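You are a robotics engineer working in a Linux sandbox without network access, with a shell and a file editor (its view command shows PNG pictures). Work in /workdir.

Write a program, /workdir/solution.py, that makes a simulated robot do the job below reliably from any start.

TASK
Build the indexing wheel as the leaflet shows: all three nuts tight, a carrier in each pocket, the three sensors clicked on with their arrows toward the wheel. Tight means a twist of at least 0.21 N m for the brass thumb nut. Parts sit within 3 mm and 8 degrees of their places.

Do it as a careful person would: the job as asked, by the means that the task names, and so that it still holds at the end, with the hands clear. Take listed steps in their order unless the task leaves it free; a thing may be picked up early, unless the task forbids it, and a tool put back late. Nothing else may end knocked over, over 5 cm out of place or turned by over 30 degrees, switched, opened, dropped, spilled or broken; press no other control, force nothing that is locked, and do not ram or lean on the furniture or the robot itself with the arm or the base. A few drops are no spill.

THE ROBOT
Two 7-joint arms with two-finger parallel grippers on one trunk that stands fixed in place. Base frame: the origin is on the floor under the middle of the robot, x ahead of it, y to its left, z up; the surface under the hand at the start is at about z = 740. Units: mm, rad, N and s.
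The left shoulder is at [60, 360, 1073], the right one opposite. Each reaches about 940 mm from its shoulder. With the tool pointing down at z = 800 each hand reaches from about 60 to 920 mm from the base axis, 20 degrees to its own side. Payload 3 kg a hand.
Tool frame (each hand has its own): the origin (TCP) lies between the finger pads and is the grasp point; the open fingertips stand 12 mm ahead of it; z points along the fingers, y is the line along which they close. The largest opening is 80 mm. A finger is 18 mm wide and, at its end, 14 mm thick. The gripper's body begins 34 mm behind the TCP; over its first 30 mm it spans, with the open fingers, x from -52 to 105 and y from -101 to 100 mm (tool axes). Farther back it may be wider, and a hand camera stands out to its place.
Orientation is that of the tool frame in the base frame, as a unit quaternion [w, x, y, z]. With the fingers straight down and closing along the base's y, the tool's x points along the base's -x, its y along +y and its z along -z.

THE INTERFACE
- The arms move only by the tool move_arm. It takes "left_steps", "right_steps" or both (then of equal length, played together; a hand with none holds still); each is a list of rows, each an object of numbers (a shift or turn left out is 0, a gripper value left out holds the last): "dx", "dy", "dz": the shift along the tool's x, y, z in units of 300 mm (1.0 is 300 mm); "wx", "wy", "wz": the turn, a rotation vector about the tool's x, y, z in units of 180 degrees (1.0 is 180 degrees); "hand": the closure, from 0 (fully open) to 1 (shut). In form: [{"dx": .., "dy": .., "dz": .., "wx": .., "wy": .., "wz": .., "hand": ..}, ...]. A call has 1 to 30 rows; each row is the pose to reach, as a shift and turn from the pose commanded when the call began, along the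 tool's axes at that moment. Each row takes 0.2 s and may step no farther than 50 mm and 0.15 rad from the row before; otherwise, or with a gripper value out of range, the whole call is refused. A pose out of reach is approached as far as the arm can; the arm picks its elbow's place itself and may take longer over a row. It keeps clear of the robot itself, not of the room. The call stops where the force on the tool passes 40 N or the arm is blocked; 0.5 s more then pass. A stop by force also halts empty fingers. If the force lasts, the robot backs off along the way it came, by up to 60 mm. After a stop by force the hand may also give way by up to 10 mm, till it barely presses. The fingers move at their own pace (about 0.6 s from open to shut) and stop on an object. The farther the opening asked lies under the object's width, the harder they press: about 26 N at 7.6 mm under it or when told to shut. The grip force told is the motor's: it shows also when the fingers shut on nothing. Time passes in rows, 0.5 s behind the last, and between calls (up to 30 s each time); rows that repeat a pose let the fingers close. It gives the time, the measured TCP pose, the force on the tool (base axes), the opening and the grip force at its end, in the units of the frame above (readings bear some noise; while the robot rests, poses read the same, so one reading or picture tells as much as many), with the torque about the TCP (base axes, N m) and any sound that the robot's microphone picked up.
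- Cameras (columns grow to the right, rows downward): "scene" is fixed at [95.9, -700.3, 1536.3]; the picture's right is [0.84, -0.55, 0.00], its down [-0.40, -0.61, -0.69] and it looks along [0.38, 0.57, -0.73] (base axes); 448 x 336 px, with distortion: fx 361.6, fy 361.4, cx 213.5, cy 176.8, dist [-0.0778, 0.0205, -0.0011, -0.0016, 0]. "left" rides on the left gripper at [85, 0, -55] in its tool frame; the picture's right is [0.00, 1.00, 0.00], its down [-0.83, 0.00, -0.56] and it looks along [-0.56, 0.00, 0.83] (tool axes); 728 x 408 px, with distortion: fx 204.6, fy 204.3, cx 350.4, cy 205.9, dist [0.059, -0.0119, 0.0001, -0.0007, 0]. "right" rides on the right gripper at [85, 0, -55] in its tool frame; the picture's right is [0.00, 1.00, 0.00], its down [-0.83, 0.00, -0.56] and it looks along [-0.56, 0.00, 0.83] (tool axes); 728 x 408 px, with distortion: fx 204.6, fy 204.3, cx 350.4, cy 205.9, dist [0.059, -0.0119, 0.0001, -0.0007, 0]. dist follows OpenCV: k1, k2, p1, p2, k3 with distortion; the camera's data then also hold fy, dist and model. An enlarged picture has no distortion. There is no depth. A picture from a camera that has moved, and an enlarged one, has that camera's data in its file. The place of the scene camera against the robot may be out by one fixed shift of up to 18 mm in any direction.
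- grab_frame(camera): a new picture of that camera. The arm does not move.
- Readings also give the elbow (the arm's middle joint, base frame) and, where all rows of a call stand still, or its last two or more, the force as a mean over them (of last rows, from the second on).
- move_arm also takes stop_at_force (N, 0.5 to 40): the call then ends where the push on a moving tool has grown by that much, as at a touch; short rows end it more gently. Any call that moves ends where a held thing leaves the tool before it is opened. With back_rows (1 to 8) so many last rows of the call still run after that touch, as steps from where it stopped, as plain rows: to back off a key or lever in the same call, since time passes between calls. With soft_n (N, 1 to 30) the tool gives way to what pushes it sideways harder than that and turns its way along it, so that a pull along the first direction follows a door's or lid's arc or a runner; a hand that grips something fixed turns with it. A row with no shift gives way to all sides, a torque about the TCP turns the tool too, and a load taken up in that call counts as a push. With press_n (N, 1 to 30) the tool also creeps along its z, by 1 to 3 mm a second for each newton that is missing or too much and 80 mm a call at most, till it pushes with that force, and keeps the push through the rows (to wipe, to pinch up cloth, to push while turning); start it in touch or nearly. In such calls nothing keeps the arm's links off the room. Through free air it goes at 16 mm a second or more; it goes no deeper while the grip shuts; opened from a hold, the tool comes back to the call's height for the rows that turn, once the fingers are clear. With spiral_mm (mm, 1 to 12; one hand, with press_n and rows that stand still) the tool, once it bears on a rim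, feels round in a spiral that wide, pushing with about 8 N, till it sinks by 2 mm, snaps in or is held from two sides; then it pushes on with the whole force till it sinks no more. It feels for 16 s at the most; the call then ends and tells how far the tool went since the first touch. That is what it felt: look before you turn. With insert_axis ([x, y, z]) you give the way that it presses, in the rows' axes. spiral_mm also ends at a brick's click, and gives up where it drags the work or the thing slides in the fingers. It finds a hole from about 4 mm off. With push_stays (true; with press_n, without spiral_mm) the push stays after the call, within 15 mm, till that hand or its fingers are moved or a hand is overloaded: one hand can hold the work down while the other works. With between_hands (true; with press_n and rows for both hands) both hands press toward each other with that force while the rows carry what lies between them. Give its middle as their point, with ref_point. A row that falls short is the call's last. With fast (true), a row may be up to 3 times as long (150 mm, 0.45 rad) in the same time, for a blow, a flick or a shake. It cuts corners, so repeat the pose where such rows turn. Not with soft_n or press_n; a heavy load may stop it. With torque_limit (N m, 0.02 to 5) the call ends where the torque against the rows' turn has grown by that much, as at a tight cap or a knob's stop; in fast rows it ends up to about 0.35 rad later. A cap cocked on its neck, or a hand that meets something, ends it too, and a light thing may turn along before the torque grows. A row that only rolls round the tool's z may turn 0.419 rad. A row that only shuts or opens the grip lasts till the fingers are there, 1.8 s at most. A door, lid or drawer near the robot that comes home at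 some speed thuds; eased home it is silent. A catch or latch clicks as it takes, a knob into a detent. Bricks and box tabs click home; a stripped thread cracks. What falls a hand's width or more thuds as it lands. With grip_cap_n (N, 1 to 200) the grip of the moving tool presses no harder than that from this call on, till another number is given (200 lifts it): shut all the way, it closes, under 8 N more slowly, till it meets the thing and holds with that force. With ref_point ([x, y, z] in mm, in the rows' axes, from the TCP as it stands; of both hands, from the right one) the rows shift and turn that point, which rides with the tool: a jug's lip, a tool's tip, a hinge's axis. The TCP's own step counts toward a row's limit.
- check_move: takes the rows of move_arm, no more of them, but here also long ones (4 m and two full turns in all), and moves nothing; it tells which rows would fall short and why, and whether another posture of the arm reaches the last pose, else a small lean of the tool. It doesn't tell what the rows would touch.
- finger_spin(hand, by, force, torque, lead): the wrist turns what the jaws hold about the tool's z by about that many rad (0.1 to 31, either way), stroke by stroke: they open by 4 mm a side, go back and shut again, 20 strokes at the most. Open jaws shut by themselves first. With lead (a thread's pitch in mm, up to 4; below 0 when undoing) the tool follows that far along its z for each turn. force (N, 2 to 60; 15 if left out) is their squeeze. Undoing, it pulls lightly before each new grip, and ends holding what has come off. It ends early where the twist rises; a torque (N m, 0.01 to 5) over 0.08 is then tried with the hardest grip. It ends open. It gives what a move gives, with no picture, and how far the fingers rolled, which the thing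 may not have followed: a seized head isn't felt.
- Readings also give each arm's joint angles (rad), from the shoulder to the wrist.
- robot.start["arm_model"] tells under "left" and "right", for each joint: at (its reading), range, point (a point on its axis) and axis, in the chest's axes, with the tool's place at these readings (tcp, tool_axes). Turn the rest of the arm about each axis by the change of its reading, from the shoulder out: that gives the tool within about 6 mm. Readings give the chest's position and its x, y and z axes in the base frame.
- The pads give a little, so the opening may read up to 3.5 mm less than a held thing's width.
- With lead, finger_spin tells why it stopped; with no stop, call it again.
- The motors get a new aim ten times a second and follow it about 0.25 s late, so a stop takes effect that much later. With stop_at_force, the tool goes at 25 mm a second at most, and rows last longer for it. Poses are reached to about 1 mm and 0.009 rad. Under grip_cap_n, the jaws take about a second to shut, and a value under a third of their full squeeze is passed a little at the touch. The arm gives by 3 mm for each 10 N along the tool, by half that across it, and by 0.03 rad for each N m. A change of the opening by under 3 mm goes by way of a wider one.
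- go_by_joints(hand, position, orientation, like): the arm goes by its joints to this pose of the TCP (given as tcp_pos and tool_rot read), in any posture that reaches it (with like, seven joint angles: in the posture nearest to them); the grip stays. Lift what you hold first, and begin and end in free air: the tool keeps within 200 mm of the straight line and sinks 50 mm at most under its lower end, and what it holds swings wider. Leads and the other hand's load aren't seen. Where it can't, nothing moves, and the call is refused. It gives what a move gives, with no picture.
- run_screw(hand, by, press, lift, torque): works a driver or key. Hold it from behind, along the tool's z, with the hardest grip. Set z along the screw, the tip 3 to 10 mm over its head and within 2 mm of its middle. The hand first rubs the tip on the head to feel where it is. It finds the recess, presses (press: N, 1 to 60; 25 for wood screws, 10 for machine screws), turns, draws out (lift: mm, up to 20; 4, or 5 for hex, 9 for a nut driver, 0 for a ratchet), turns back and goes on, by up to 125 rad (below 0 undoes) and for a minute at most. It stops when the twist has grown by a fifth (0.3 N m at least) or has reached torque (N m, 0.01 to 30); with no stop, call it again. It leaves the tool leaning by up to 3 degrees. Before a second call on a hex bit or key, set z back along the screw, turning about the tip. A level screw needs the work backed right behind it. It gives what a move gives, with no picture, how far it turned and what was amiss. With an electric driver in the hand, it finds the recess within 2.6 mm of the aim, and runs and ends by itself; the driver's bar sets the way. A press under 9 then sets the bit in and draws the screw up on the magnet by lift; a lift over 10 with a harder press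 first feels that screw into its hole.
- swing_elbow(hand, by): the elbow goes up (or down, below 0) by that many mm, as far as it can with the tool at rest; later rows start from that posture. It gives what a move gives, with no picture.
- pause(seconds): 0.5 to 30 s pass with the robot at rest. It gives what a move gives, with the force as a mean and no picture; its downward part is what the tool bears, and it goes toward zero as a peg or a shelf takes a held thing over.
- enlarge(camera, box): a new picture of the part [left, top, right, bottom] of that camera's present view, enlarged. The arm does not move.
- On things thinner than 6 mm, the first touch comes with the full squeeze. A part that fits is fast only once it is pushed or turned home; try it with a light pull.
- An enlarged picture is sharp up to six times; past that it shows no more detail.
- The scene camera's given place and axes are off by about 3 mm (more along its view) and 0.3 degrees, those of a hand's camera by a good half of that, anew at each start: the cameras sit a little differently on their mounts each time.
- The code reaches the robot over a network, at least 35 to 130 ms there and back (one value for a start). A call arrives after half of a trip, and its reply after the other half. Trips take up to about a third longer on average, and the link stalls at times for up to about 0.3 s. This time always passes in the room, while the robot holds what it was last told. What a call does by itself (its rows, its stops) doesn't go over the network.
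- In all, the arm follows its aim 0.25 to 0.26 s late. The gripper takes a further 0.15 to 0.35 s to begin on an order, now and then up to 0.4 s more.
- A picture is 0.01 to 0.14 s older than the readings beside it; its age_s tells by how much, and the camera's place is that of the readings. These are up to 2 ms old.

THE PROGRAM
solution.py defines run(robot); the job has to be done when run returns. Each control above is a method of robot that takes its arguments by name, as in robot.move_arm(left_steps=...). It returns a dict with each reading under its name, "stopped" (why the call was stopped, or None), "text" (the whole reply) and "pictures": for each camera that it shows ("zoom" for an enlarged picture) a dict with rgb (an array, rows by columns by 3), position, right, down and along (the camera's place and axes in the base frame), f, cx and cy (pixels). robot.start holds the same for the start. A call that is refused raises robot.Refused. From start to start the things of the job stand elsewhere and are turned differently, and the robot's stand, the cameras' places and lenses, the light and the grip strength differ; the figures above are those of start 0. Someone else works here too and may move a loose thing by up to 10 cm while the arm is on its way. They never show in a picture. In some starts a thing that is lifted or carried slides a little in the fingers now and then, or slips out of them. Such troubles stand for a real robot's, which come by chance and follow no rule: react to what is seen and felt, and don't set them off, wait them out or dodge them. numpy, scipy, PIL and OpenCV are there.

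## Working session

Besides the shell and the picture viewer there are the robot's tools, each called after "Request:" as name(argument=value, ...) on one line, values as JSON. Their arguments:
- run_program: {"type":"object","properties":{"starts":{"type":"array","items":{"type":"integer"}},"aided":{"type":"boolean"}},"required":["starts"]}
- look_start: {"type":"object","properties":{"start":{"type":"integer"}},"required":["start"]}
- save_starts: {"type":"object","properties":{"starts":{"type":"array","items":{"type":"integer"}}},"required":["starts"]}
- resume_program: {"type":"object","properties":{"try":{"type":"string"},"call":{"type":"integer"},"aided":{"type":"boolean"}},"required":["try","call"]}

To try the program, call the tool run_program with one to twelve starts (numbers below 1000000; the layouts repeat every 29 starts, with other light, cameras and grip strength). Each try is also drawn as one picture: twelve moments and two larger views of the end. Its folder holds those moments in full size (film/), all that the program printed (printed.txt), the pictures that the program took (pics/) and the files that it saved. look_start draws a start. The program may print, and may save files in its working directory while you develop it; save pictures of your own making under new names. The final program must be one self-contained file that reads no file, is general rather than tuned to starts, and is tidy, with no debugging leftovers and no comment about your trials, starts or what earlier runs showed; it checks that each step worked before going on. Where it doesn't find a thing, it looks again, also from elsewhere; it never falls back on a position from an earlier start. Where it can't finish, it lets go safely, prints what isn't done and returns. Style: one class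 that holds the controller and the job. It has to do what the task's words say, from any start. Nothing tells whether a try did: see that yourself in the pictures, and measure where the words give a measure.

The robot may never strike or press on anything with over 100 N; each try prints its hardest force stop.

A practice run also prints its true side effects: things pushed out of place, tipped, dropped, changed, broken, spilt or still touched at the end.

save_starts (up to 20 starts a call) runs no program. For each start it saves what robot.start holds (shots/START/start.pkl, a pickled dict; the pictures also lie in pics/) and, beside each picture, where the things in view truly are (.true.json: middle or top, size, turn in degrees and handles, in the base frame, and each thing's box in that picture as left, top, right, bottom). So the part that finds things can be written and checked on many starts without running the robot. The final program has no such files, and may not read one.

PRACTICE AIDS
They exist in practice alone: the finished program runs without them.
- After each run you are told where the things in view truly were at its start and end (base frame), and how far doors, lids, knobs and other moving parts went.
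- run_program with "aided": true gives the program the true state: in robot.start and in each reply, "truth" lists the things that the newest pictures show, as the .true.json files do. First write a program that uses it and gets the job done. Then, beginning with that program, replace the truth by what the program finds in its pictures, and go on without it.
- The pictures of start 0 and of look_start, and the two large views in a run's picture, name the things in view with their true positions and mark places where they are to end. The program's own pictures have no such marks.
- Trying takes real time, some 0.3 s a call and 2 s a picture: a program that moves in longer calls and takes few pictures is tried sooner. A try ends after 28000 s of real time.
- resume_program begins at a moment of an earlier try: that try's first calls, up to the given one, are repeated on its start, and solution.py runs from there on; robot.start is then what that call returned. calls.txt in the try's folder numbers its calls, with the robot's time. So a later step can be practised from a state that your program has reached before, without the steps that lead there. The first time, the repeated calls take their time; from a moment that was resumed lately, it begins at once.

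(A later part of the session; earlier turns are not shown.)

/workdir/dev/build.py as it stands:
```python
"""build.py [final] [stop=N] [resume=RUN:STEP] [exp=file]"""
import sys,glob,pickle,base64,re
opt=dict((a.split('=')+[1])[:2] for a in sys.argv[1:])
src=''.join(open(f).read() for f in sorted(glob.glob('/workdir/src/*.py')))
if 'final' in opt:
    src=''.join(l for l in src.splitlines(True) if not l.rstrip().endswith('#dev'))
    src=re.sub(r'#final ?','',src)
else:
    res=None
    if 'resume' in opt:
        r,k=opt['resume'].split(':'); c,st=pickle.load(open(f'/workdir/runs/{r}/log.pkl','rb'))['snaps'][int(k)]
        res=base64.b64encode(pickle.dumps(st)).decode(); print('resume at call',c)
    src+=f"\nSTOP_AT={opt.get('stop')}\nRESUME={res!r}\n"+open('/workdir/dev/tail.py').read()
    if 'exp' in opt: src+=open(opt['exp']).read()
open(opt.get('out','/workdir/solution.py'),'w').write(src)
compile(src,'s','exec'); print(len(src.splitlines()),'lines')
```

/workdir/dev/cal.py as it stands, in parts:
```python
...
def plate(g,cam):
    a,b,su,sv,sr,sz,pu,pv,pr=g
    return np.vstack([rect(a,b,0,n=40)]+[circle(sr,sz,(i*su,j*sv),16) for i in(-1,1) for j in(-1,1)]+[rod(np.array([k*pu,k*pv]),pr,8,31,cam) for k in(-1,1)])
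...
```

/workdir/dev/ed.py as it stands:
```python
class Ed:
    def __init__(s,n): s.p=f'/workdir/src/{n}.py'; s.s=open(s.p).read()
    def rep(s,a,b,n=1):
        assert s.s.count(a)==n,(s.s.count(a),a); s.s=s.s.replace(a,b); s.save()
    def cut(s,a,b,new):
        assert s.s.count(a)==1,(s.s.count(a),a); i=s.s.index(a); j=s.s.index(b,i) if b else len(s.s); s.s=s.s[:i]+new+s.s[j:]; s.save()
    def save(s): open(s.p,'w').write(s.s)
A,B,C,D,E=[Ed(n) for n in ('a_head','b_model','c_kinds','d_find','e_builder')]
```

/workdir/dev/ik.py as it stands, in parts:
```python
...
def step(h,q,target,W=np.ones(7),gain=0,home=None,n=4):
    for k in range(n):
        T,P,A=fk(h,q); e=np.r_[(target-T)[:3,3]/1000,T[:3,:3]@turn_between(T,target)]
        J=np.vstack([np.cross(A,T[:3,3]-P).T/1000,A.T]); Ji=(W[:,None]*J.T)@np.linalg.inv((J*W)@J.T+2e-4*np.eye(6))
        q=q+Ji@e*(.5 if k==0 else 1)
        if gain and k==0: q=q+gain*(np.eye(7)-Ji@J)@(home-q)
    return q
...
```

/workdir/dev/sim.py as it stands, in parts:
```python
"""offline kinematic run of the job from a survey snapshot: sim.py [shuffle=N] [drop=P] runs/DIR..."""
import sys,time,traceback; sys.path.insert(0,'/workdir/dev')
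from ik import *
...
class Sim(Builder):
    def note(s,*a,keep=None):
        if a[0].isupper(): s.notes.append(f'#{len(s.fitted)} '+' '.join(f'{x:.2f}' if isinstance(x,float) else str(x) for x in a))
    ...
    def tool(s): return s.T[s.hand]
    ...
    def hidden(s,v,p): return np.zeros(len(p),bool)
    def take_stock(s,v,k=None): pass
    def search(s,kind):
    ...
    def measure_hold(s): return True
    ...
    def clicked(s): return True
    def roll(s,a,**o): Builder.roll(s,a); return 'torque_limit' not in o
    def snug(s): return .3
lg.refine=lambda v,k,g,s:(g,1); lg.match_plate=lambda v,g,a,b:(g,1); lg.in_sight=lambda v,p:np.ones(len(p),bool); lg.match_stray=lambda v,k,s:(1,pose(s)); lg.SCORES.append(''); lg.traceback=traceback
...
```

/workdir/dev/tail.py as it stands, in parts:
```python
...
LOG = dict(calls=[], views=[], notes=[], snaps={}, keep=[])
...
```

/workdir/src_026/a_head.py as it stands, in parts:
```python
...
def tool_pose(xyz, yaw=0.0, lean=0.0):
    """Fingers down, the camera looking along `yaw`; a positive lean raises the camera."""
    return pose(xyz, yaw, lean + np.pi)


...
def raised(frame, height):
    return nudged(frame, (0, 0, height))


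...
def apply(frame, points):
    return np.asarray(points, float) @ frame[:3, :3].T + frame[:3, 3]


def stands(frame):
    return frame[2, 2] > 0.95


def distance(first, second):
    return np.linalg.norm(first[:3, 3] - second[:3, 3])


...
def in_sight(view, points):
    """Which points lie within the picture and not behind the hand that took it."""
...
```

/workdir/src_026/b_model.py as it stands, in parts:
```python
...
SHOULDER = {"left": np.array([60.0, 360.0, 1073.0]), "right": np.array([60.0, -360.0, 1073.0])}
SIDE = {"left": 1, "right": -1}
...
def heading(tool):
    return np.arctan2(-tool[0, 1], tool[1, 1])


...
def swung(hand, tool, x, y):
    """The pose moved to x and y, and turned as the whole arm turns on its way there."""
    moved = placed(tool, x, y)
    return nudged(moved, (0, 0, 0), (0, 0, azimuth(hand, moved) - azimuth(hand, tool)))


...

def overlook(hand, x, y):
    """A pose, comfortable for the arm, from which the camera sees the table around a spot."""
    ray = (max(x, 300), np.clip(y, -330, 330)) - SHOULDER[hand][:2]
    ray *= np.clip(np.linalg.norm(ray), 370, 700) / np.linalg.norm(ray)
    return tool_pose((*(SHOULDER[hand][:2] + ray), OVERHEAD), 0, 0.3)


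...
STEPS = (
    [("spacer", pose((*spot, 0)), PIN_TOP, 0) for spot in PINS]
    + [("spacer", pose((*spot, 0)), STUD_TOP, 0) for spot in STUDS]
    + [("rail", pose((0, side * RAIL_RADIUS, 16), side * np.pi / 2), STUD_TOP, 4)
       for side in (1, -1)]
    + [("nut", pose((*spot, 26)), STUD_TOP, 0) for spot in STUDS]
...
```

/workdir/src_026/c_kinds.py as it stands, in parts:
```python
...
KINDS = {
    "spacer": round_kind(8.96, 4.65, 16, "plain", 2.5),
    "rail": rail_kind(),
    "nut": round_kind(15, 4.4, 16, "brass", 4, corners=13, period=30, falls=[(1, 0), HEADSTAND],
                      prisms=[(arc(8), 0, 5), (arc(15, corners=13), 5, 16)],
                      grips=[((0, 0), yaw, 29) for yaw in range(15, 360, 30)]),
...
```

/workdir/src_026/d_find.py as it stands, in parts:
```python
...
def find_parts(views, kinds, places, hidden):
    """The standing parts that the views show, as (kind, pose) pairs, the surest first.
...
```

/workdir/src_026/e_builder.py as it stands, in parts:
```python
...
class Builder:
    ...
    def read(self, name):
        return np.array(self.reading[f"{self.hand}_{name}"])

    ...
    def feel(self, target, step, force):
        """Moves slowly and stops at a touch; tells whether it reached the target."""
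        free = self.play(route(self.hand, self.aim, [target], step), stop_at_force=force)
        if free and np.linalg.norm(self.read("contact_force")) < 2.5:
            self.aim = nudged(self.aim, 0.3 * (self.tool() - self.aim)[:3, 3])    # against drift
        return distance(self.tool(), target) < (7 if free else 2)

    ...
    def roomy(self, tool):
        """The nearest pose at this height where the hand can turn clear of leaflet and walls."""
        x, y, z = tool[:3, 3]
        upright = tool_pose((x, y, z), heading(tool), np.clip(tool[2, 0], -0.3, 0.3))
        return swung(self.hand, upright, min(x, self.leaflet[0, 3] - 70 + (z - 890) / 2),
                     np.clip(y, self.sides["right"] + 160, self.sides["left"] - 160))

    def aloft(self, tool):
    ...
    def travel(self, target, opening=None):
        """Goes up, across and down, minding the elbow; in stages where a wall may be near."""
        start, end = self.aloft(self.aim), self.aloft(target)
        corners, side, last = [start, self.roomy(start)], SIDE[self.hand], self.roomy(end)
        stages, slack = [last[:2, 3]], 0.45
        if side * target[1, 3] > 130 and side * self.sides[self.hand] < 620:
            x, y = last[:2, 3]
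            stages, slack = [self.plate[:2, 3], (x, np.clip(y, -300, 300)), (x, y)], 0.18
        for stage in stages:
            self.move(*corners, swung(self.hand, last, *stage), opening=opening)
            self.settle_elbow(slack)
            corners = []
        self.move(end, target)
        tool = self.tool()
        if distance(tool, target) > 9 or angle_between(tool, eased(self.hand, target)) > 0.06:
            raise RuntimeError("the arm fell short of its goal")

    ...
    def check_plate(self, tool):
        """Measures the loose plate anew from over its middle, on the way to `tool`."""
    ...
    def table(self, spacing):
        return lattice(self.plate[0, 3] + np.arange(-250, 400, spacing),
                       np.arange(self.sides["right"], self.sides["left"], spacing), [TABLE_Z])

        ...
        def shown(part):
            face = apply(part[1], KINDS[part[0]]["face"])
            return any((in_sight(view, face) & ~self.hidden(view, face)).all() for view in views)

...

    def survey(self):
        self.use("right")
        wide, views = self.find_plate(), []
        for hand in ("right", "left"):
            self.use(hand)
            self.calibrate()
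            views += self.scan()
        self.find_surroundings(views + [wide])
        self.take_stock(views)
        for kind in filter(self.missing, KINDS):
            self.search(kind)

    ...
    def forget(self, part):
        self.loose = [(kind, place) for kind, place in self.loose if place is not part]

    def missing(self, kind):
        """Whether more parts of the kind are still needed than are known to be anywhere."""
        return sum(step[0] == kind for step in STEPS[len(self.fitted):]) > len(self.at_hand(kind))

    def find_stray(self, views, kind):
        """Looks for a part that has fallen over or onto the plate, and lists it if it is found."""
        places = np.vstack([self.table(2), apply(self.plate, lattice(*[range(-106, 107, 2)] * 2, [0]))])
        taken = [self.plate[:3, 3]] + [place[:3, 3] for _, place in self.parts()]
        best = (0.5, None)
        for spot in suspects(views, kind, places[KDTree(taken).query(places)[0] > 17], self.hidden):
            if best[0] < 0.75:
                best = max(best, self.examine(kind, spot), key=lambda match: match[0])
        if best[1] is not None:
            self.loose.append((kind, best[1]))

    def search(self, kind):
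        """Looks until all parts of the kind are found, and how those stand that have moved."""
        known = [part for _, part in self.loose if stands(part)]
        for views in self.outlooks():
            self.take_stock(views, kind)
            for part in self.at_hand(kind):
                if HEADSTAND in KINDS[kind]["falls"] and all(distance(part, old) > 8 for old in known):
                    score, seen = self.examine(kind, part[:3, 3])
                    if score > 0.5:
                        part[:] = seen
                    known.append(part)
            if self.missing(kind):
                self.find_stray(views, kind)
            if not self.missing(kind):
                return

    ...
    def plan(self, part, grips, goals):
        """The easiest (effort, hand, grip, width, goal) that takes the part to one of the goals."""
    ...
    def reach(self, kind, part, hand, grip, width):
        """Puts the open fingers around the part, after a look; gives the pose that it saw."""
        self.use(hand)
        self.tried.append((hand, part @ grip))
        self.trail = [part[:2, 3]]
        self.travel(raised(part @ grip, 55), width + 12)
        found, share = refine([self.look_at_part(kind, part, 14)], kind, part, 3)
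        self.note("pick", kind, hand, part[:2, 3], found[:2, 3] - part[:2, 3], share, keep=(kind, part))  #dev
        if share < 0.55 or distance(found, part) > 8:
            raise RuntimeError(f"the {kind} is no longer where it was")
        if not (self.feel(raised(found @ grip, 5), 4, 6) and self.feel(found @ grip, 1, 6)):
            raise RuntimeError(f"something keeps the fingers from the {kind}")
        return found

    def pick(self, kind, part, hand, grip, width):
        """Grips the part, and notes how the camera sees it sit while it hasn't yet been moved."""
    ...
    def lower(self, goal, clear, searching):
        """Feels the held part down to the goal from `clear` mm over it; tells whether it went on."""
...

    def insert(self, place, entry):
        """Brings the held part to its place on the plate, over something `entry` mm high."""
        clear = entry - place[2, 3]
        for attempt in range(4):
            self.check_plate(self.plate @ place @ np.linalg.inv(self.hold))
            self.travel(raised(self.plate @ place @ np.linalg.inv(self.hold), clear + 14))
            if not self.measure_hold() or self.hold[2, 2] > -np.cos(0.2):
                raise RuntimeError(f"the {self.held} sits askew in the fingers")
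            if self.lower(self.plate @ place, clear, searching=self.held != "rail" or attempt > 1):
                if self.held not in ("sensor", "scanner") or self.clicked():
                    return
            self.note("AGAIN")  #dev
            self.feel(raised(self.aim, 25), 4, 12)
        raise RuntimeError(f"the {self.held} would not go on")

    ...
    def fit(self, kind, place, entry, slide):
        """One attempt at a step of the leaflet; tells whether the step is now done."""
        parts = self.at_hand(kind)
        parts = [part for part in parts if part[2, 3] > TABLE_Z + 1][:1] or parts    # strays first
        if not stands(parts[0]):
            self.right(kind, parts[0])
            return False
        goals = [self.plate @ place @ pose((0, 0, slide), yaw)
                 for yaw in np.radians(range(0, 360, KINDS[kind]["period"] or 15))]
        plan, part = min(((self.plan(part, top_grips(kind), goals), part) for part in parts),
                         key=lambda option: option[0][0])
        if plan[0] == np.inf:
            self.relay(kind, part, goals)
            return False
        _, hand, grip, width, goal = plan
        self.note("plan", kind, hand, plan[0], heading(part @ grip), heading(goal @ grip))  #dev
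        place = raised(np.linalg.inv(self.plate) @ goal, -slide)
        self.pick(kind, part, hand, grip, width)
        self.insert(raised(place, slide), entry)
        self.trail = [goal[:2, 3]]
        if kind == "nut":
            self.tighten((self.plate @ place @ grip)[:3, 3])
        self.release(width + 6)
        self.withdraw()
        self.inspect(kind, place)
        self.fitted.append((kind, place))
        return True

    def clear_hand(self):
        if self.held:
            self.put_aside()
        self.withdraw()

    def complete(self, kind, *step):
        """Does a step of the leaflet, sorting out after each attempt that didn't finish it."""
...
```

```bash
cd /workdir && cat > /tmp/e4.py <<'E'
import sys; sys.path.insert(0,'/workdir/dev')
from ed import *
E.cut('    def take_stock(','    def survey','''    def shown(self, views, kind, place):
        face = apply(place, KINDS[kind]["face"])
        return any((in_sight(view, face) & ~self.hidden(view, face)).all() for view in views)

    def take_stock(self, views, sought=None):
        """Renews the list of loose parts wherever these views show the table.

        A known part that they should show but don't stays listed until it turns up elsewhere,
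        unless its kind is the one sought.
        """
        kinds = dict.fromkeys(step[0] for step in STEPS[len(self.fitted):])
        elsewhere = [part for part in self.loose if not self.shown(views, *part)]
        others = [(kind, place) for kind, place in self.loose if kind != sought]
        self.loose = []
        for kind, place in elsewhere + find_parts(views, kinds, self.table(1.5), self.hidden) + others:
            if self.missing(kind) and all(distance(place, other) > 17 for _, other in self.loose):
                self.loose.append((kind, place))
        self.note("stock", len(self.loose), [(k, p[:2, 3].round().tolist()) for k, p in self.loose])  #dev

''')
E.rep('''        if share < 0.55 or distance(found, part) > 8:
''','''        if share < (0.55 if stands(part) else 0.42) or distance(found, part) > 8:
            self.forget(part)
''')
E.rep("best = (0.5, None)","best = (0.4, None)")
E.rep("if best[0] < 0.75:","if best[0] < 0.6:")
E.rep("                    if score > 0.5:\n","                    if score > 0.4:\n")
B.rep('''def overlook(hand, x, y):
    """A pose, comfortable for the arm, from which the camera sees the table around a spot."""
    ray = (max(x, 300), np.clip(y, -330, 330)) - SHOULDER[hand][:2]
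''','''def least_x(hand, y):
    """How far ahead the hand has to be to turn clear of the trunk and the other shoulder."""
    return 300 - SIDE[hand] * y / 4


def overlook(hand, x, y):
    """A pose, comfortable for the arm, from which the camera sees the table around a spot."""
    ray = (max(x, 300, least_x(hand, y)), np.clip(y, -330, 330)) - SHOULDER[hand][:2]
''')
E.rep('''        """The nearest pose at this height where the hand can turn clear of leaflet and walls."""
        x, y, z = tool[:3, 3]
        upright = tool_pose((x, y, z), heading(tool), np.clip(tool[2, 0], -0.3, 0.3))
        return swung(self.hand, upright, min(x, self.leaflet[0, 3] - 70 + (z - 890) / 2),
                     np.clip(y, self.sides["right"] + 160, self.sides["left"] - 160))
''','''        """The nearest pose at this height where the hand has room to turn."""
        x, y, z = tool[:3, 3]
        upright = tool_pose((x, y, z), heading(tool), np.clip(tool[2, 0], -0.3, 0.3))
        return swung(self.hand, upright,
                     np.clip(x, least_x(self.hand, y), self.leaflet[0, 3] - 70 + (z - 890) / 2),
                     np.clip(y, self.sides["right"] + 160, self.sides["left"] - 160))
''')
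E.rep('''        stages, slack = [last[:2, 3]], 0.45
        if side * target[1, 3] > 130 and side * self.sides[self.hand] < 620:
            x, y = last[:2, 3]
            stages, slack = [self.plate[:2, 3], (x, np.clip(y, -300, 300)), (x, y)], 0.18
''','''        x, y = last[:2, 3]
        stages, slack = [(x, y)], 0.45
        if side * self.sides[self.hand] < 620:
            if side * y > 130:
                stages, slack = [self.plate[:2, 3], (x, np.clip(y, -300, 300)), (x, y)], 0.18
            elif side * start[1, 3] > 130:
                stages.insert(0, self.plate[:2, 3])
''')
E.rep('''        if plan[0] == np.inf:
            self.relay''','''        if plan[0] > 30:
            self.relay''')
E.cut('    def insert(','    def snug','''    def insert(self, place, entry, slide):
        """Brings the held part over something `entry` mm high, to `slide` mm over its place."""
        place = raised(place, slide)
        clear = entry - place[2, 3]
        for attempt in range(4):
            self.check_plate(self.plate @ place @ np.linalg.inv(self.hold))
            self.travel(raised(self.plate @ place @ np.linalg.inv(self.hold), clear + 14))
            if not self.measure_hold() or self.hold[2, 2] > -np.cos(0.2):
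                raise RuntimeError(f"the {self.held} sits askew in the fingers")
            if self.lower(self.plate @ place, clear, searching=not slide or attempt > 1):
                if self.held not in ("sensor", "scanner") or self.clicked():
                    return
            self.note("AGAIN")  #dev
            self.feel(raised(self.aim, 25), 4, 12)
        raise RuntimeError(f"the {self.held} would not go on")

''')
E.rep("self.insert(raised(place, slide), entry)","self.insert(place, entry, slide)")
E
python3 /tmp/e4.py; (python3 dev/sim.py runs/018* runs/023_start1[468] runs/023_start2[2347] > /tmp/sa.txt 2>&1 &); python3 dev/sim.py v=1 runs/026* | grep -v EXAMINE; sleep 45; cat /tmp/sa.txt
```

```text
026_start29 0 20 9s rows 2185 calls 404 gbj 16
      #16 SHIFT carrier 4.26 right lean 0.15 0.15 [ 455. -290.  740.] 1.00
      #18 SHIFT sensor 8.89 right lean -0.30 -0.30 [ 515. -350.  740.] 1.00
026_start30 0 20 5s rows 1846 calls 359 gbj 16
026_start33 0 20 7s rows 2070 calls 402 gbj 14
      #12 SHIFT nut 4.52 left lean 0.15 0.15 [435.   329.83 740.  ] 1.00
026_start34 0 20 8s rows 1920 calls 389 gbj 10
      #5 SHIFT rail 15.99 right lean -0.15 -0.15 [ 435.   -310.05  740.  ] 1.00
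      #11 SHIFT collar 5.33 left lean 0.15 0.15 [555.   329.95 740.  ] 1.00
026_start35 0 20 17s rows 2058 calls 394 gbj 15
      #5 DRAG rail 13.63 4.93 [  0. -50.  50.] right lean -0.00 [0. 0.]
      #12 SHIFT nut 5.92 right lean -0.15 -0.15 [ 555.   -230.26  740.  ] 1.00
026_start39 0 20 13s rows 2203 calls 430 gbj 14
      #5 DRAG rail 11.85 5.76 [-25. -25.   0.] right lean -0.00 [0. 0.]
      #12 SHIFT nut 4.28 left lean 0.15 0.15 [435.   329.97 740.  ] 1.00
      #19 SHIFT scanner 9.92 right lean 0.30 0.30 [ 495.   -350.03  740.  ] 1.00
026_start44 0 20 9s rows 2086 calls 397 gbj 15
      #11 SHIFT collar 6.72 left lean 0.30 0.30 [555.   350.08 740.  ] 1.00
      #18 SHIFT sensor 4.53 right lean -0.00 -0.00 [ 435.   -349.92  740.  ] 1.00
026_start46 0 20 8s rows 2299 calls 435 gbj 18
      #5 SHIFT rail 13.36 left lean -0.00 -0.00 [435.   209.81 740.  ] 1.00
      #12 SHIFT nut 10.73 right lean -0.43 -0.43 [435.   329.81 740.  ] 1.00
      #18 SHIFT sensor 3.04 right lean -0.00 -0.00 [ 435.   -350.19  740.  ] 1.00
026_start48 0 20 13s rows 1940 calls 381 gbj 12
    ! elbow -0.78 3 l ['pick', 'pick', 'grip'] [390.0, 464.0, 754.0]
      #5 DRAG rail 31.64 9.54 [  0. -75. -75.] right lean 0.15 [0. 0.]
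      #5 SHIFT rail 13.61 right lean -0.00 -0.00 [ 455.   -350.11  740.  ] 1.00
026_start50 0 20 6s rows 1895 calls 377 gbj 12
    ! elbow -15.19 11 l ['pick', 'pick', 'grip'] [335.0, 471.0, 754.0]
      #5 SHIFT rail 8.45 right lean -0.00 -0.00 [ 435.   -230.02  740.  ] 1.00
026_start54 0 20 6s rows 1925 calls 380 gbj 11
      #18 SHIFT sensor 4.27 right lean -0.00 -0.00 [ 435.   -350.05  740.  ] 1.00
026_start57 0 20 8s rows 1924 calls 385 gbj 14
    ! elbow -2.92 3 l ['shift', 'pick', 'pick', 'grip'] [330.0, 454.0, 757.0]
      #3 SHIFT spacer 9.81 left lean 0.30 0.30 [495.   389.97 740.  ] 1.00
018_start10 0 20 12s rows 2221 calls 428 gbj 18
      #5 DRAG rail 11.77 5.76 [-25. -25.   0.] right lean -0.00 [0. 0.]
018_start11 0 20 6s rows 1796 calls 354 gbj 12
018_start12 0 20 6s rows 1971 calls 383 gbj 10
018_start13 0 20 7s rows 2015 calls 399 gbj 15
    ! elbow 4.89 12 l ['set_down', 'set_down', 'travel'] [313.0, 392.0, 893.0]
018_start2 0 20 10s rows 1975 calls 387 gbj 17
018_start20 0 20 7s rows 1905 calls 377 gbj 13
018_start26 0 20 8s rows 2226 calls 417 gbj 15
    ! elbow -20.66 7 l ['pick', 'pick', 'grip'] [329.0, 480.0, 756.0]
    ! gap 0.0 7 l ['reach', 'reach', 'travel'] [329.0, 480.0, 848.0]
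018_start3 0 20 6s rows 1828 calls 363 gbj 14
018_start6 0 20 16s rows 2056 calls 394 gbj 15
      #5 DRAG rail 13.64 4.94 [  0. -50.  50.] right lean -0.00 [0. 0.]
018_start7 0 20 7s rows 1768 calls 360 gbj 13
018_start8 0 20 6s rows 1814 calls 361 gbj 10
018_start9 0 20 6s rows 1945 calls 380 gbj 14
023_start14 0 20 7s rows 2014 calls 399 gbj 11
    ! gap 0.4 5 l ['pick', 'reach', 'reach', 'feel'] [573.0, 182.0, 765.0]
023_start16 0 20 6s rows 2034 calls 409 gbj 11
023_start18 0 20 6s rows 1724 calls 360 gbj 11
023_start22 0 20 5s rows 1782 calls 362 gbj 11
023_start23 0 20 5s rows 1784 calls 356 gbj 11
023_start24 0 20 6s rows 1823 calls 359 gbj 17
023_start27 0 20 5s rows 1782 calls 362 gbj 12
```

```bash
cd /workdir && cat > dev/x10.py <<'E'

def EXPERIMENT(b):
    b.survey(); rng=np.random.default_rng(int(b.plate[0,3]*1000)); armed=[None]
    call=b.call; pick=b.pick
    def mypick(kind,part,*a):
        pick(kind,part,*a)
        if len(b.tried)==1 and rng.random()<{'scanner':.7,'carrier':.4,'spacer':.25,'nut':.25,'rail':.25,'wheel':.25}.get(kind,.35): armed[0]=int(rng.integers(1,7))
    def mycall(control,**a):
        rows=a.get(b.hand+'_steps')
        if armed[0] is not None and b.held and rows and len(rows)>3:
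            k=min(armed[0],len(rows)-3); armed[0]=None; rows[k]['hand']=float(1-(b.read('width')+5)/80); del rows[k+7:]
            call(control,**a); b.aim=b.tool(); b.note('DROP',b.held,k,b.trail[0]); b.reading['stopped']='the held thing left the tool'; return b.reading
        return call(control,**a)
    b.call=mycall; b.pick=mypick
    for step in STEPS:
        LOG['snaps'][len(b.fitted)]=(len(LOG['calls']),copy.deepcopy({k:v for k,v in vars(b).items() if k not in('robot','call','pick')}))
        try: b.complete(*step)
        except LookupError as e:
            b.note('GAVEUP',e); print('gave up',len(b.fitted),e); b.clear_hand(); return
E
python3 dev/build.py exp=dev/x10.py; cp -r src src_028
```

```text
1605 lines
```

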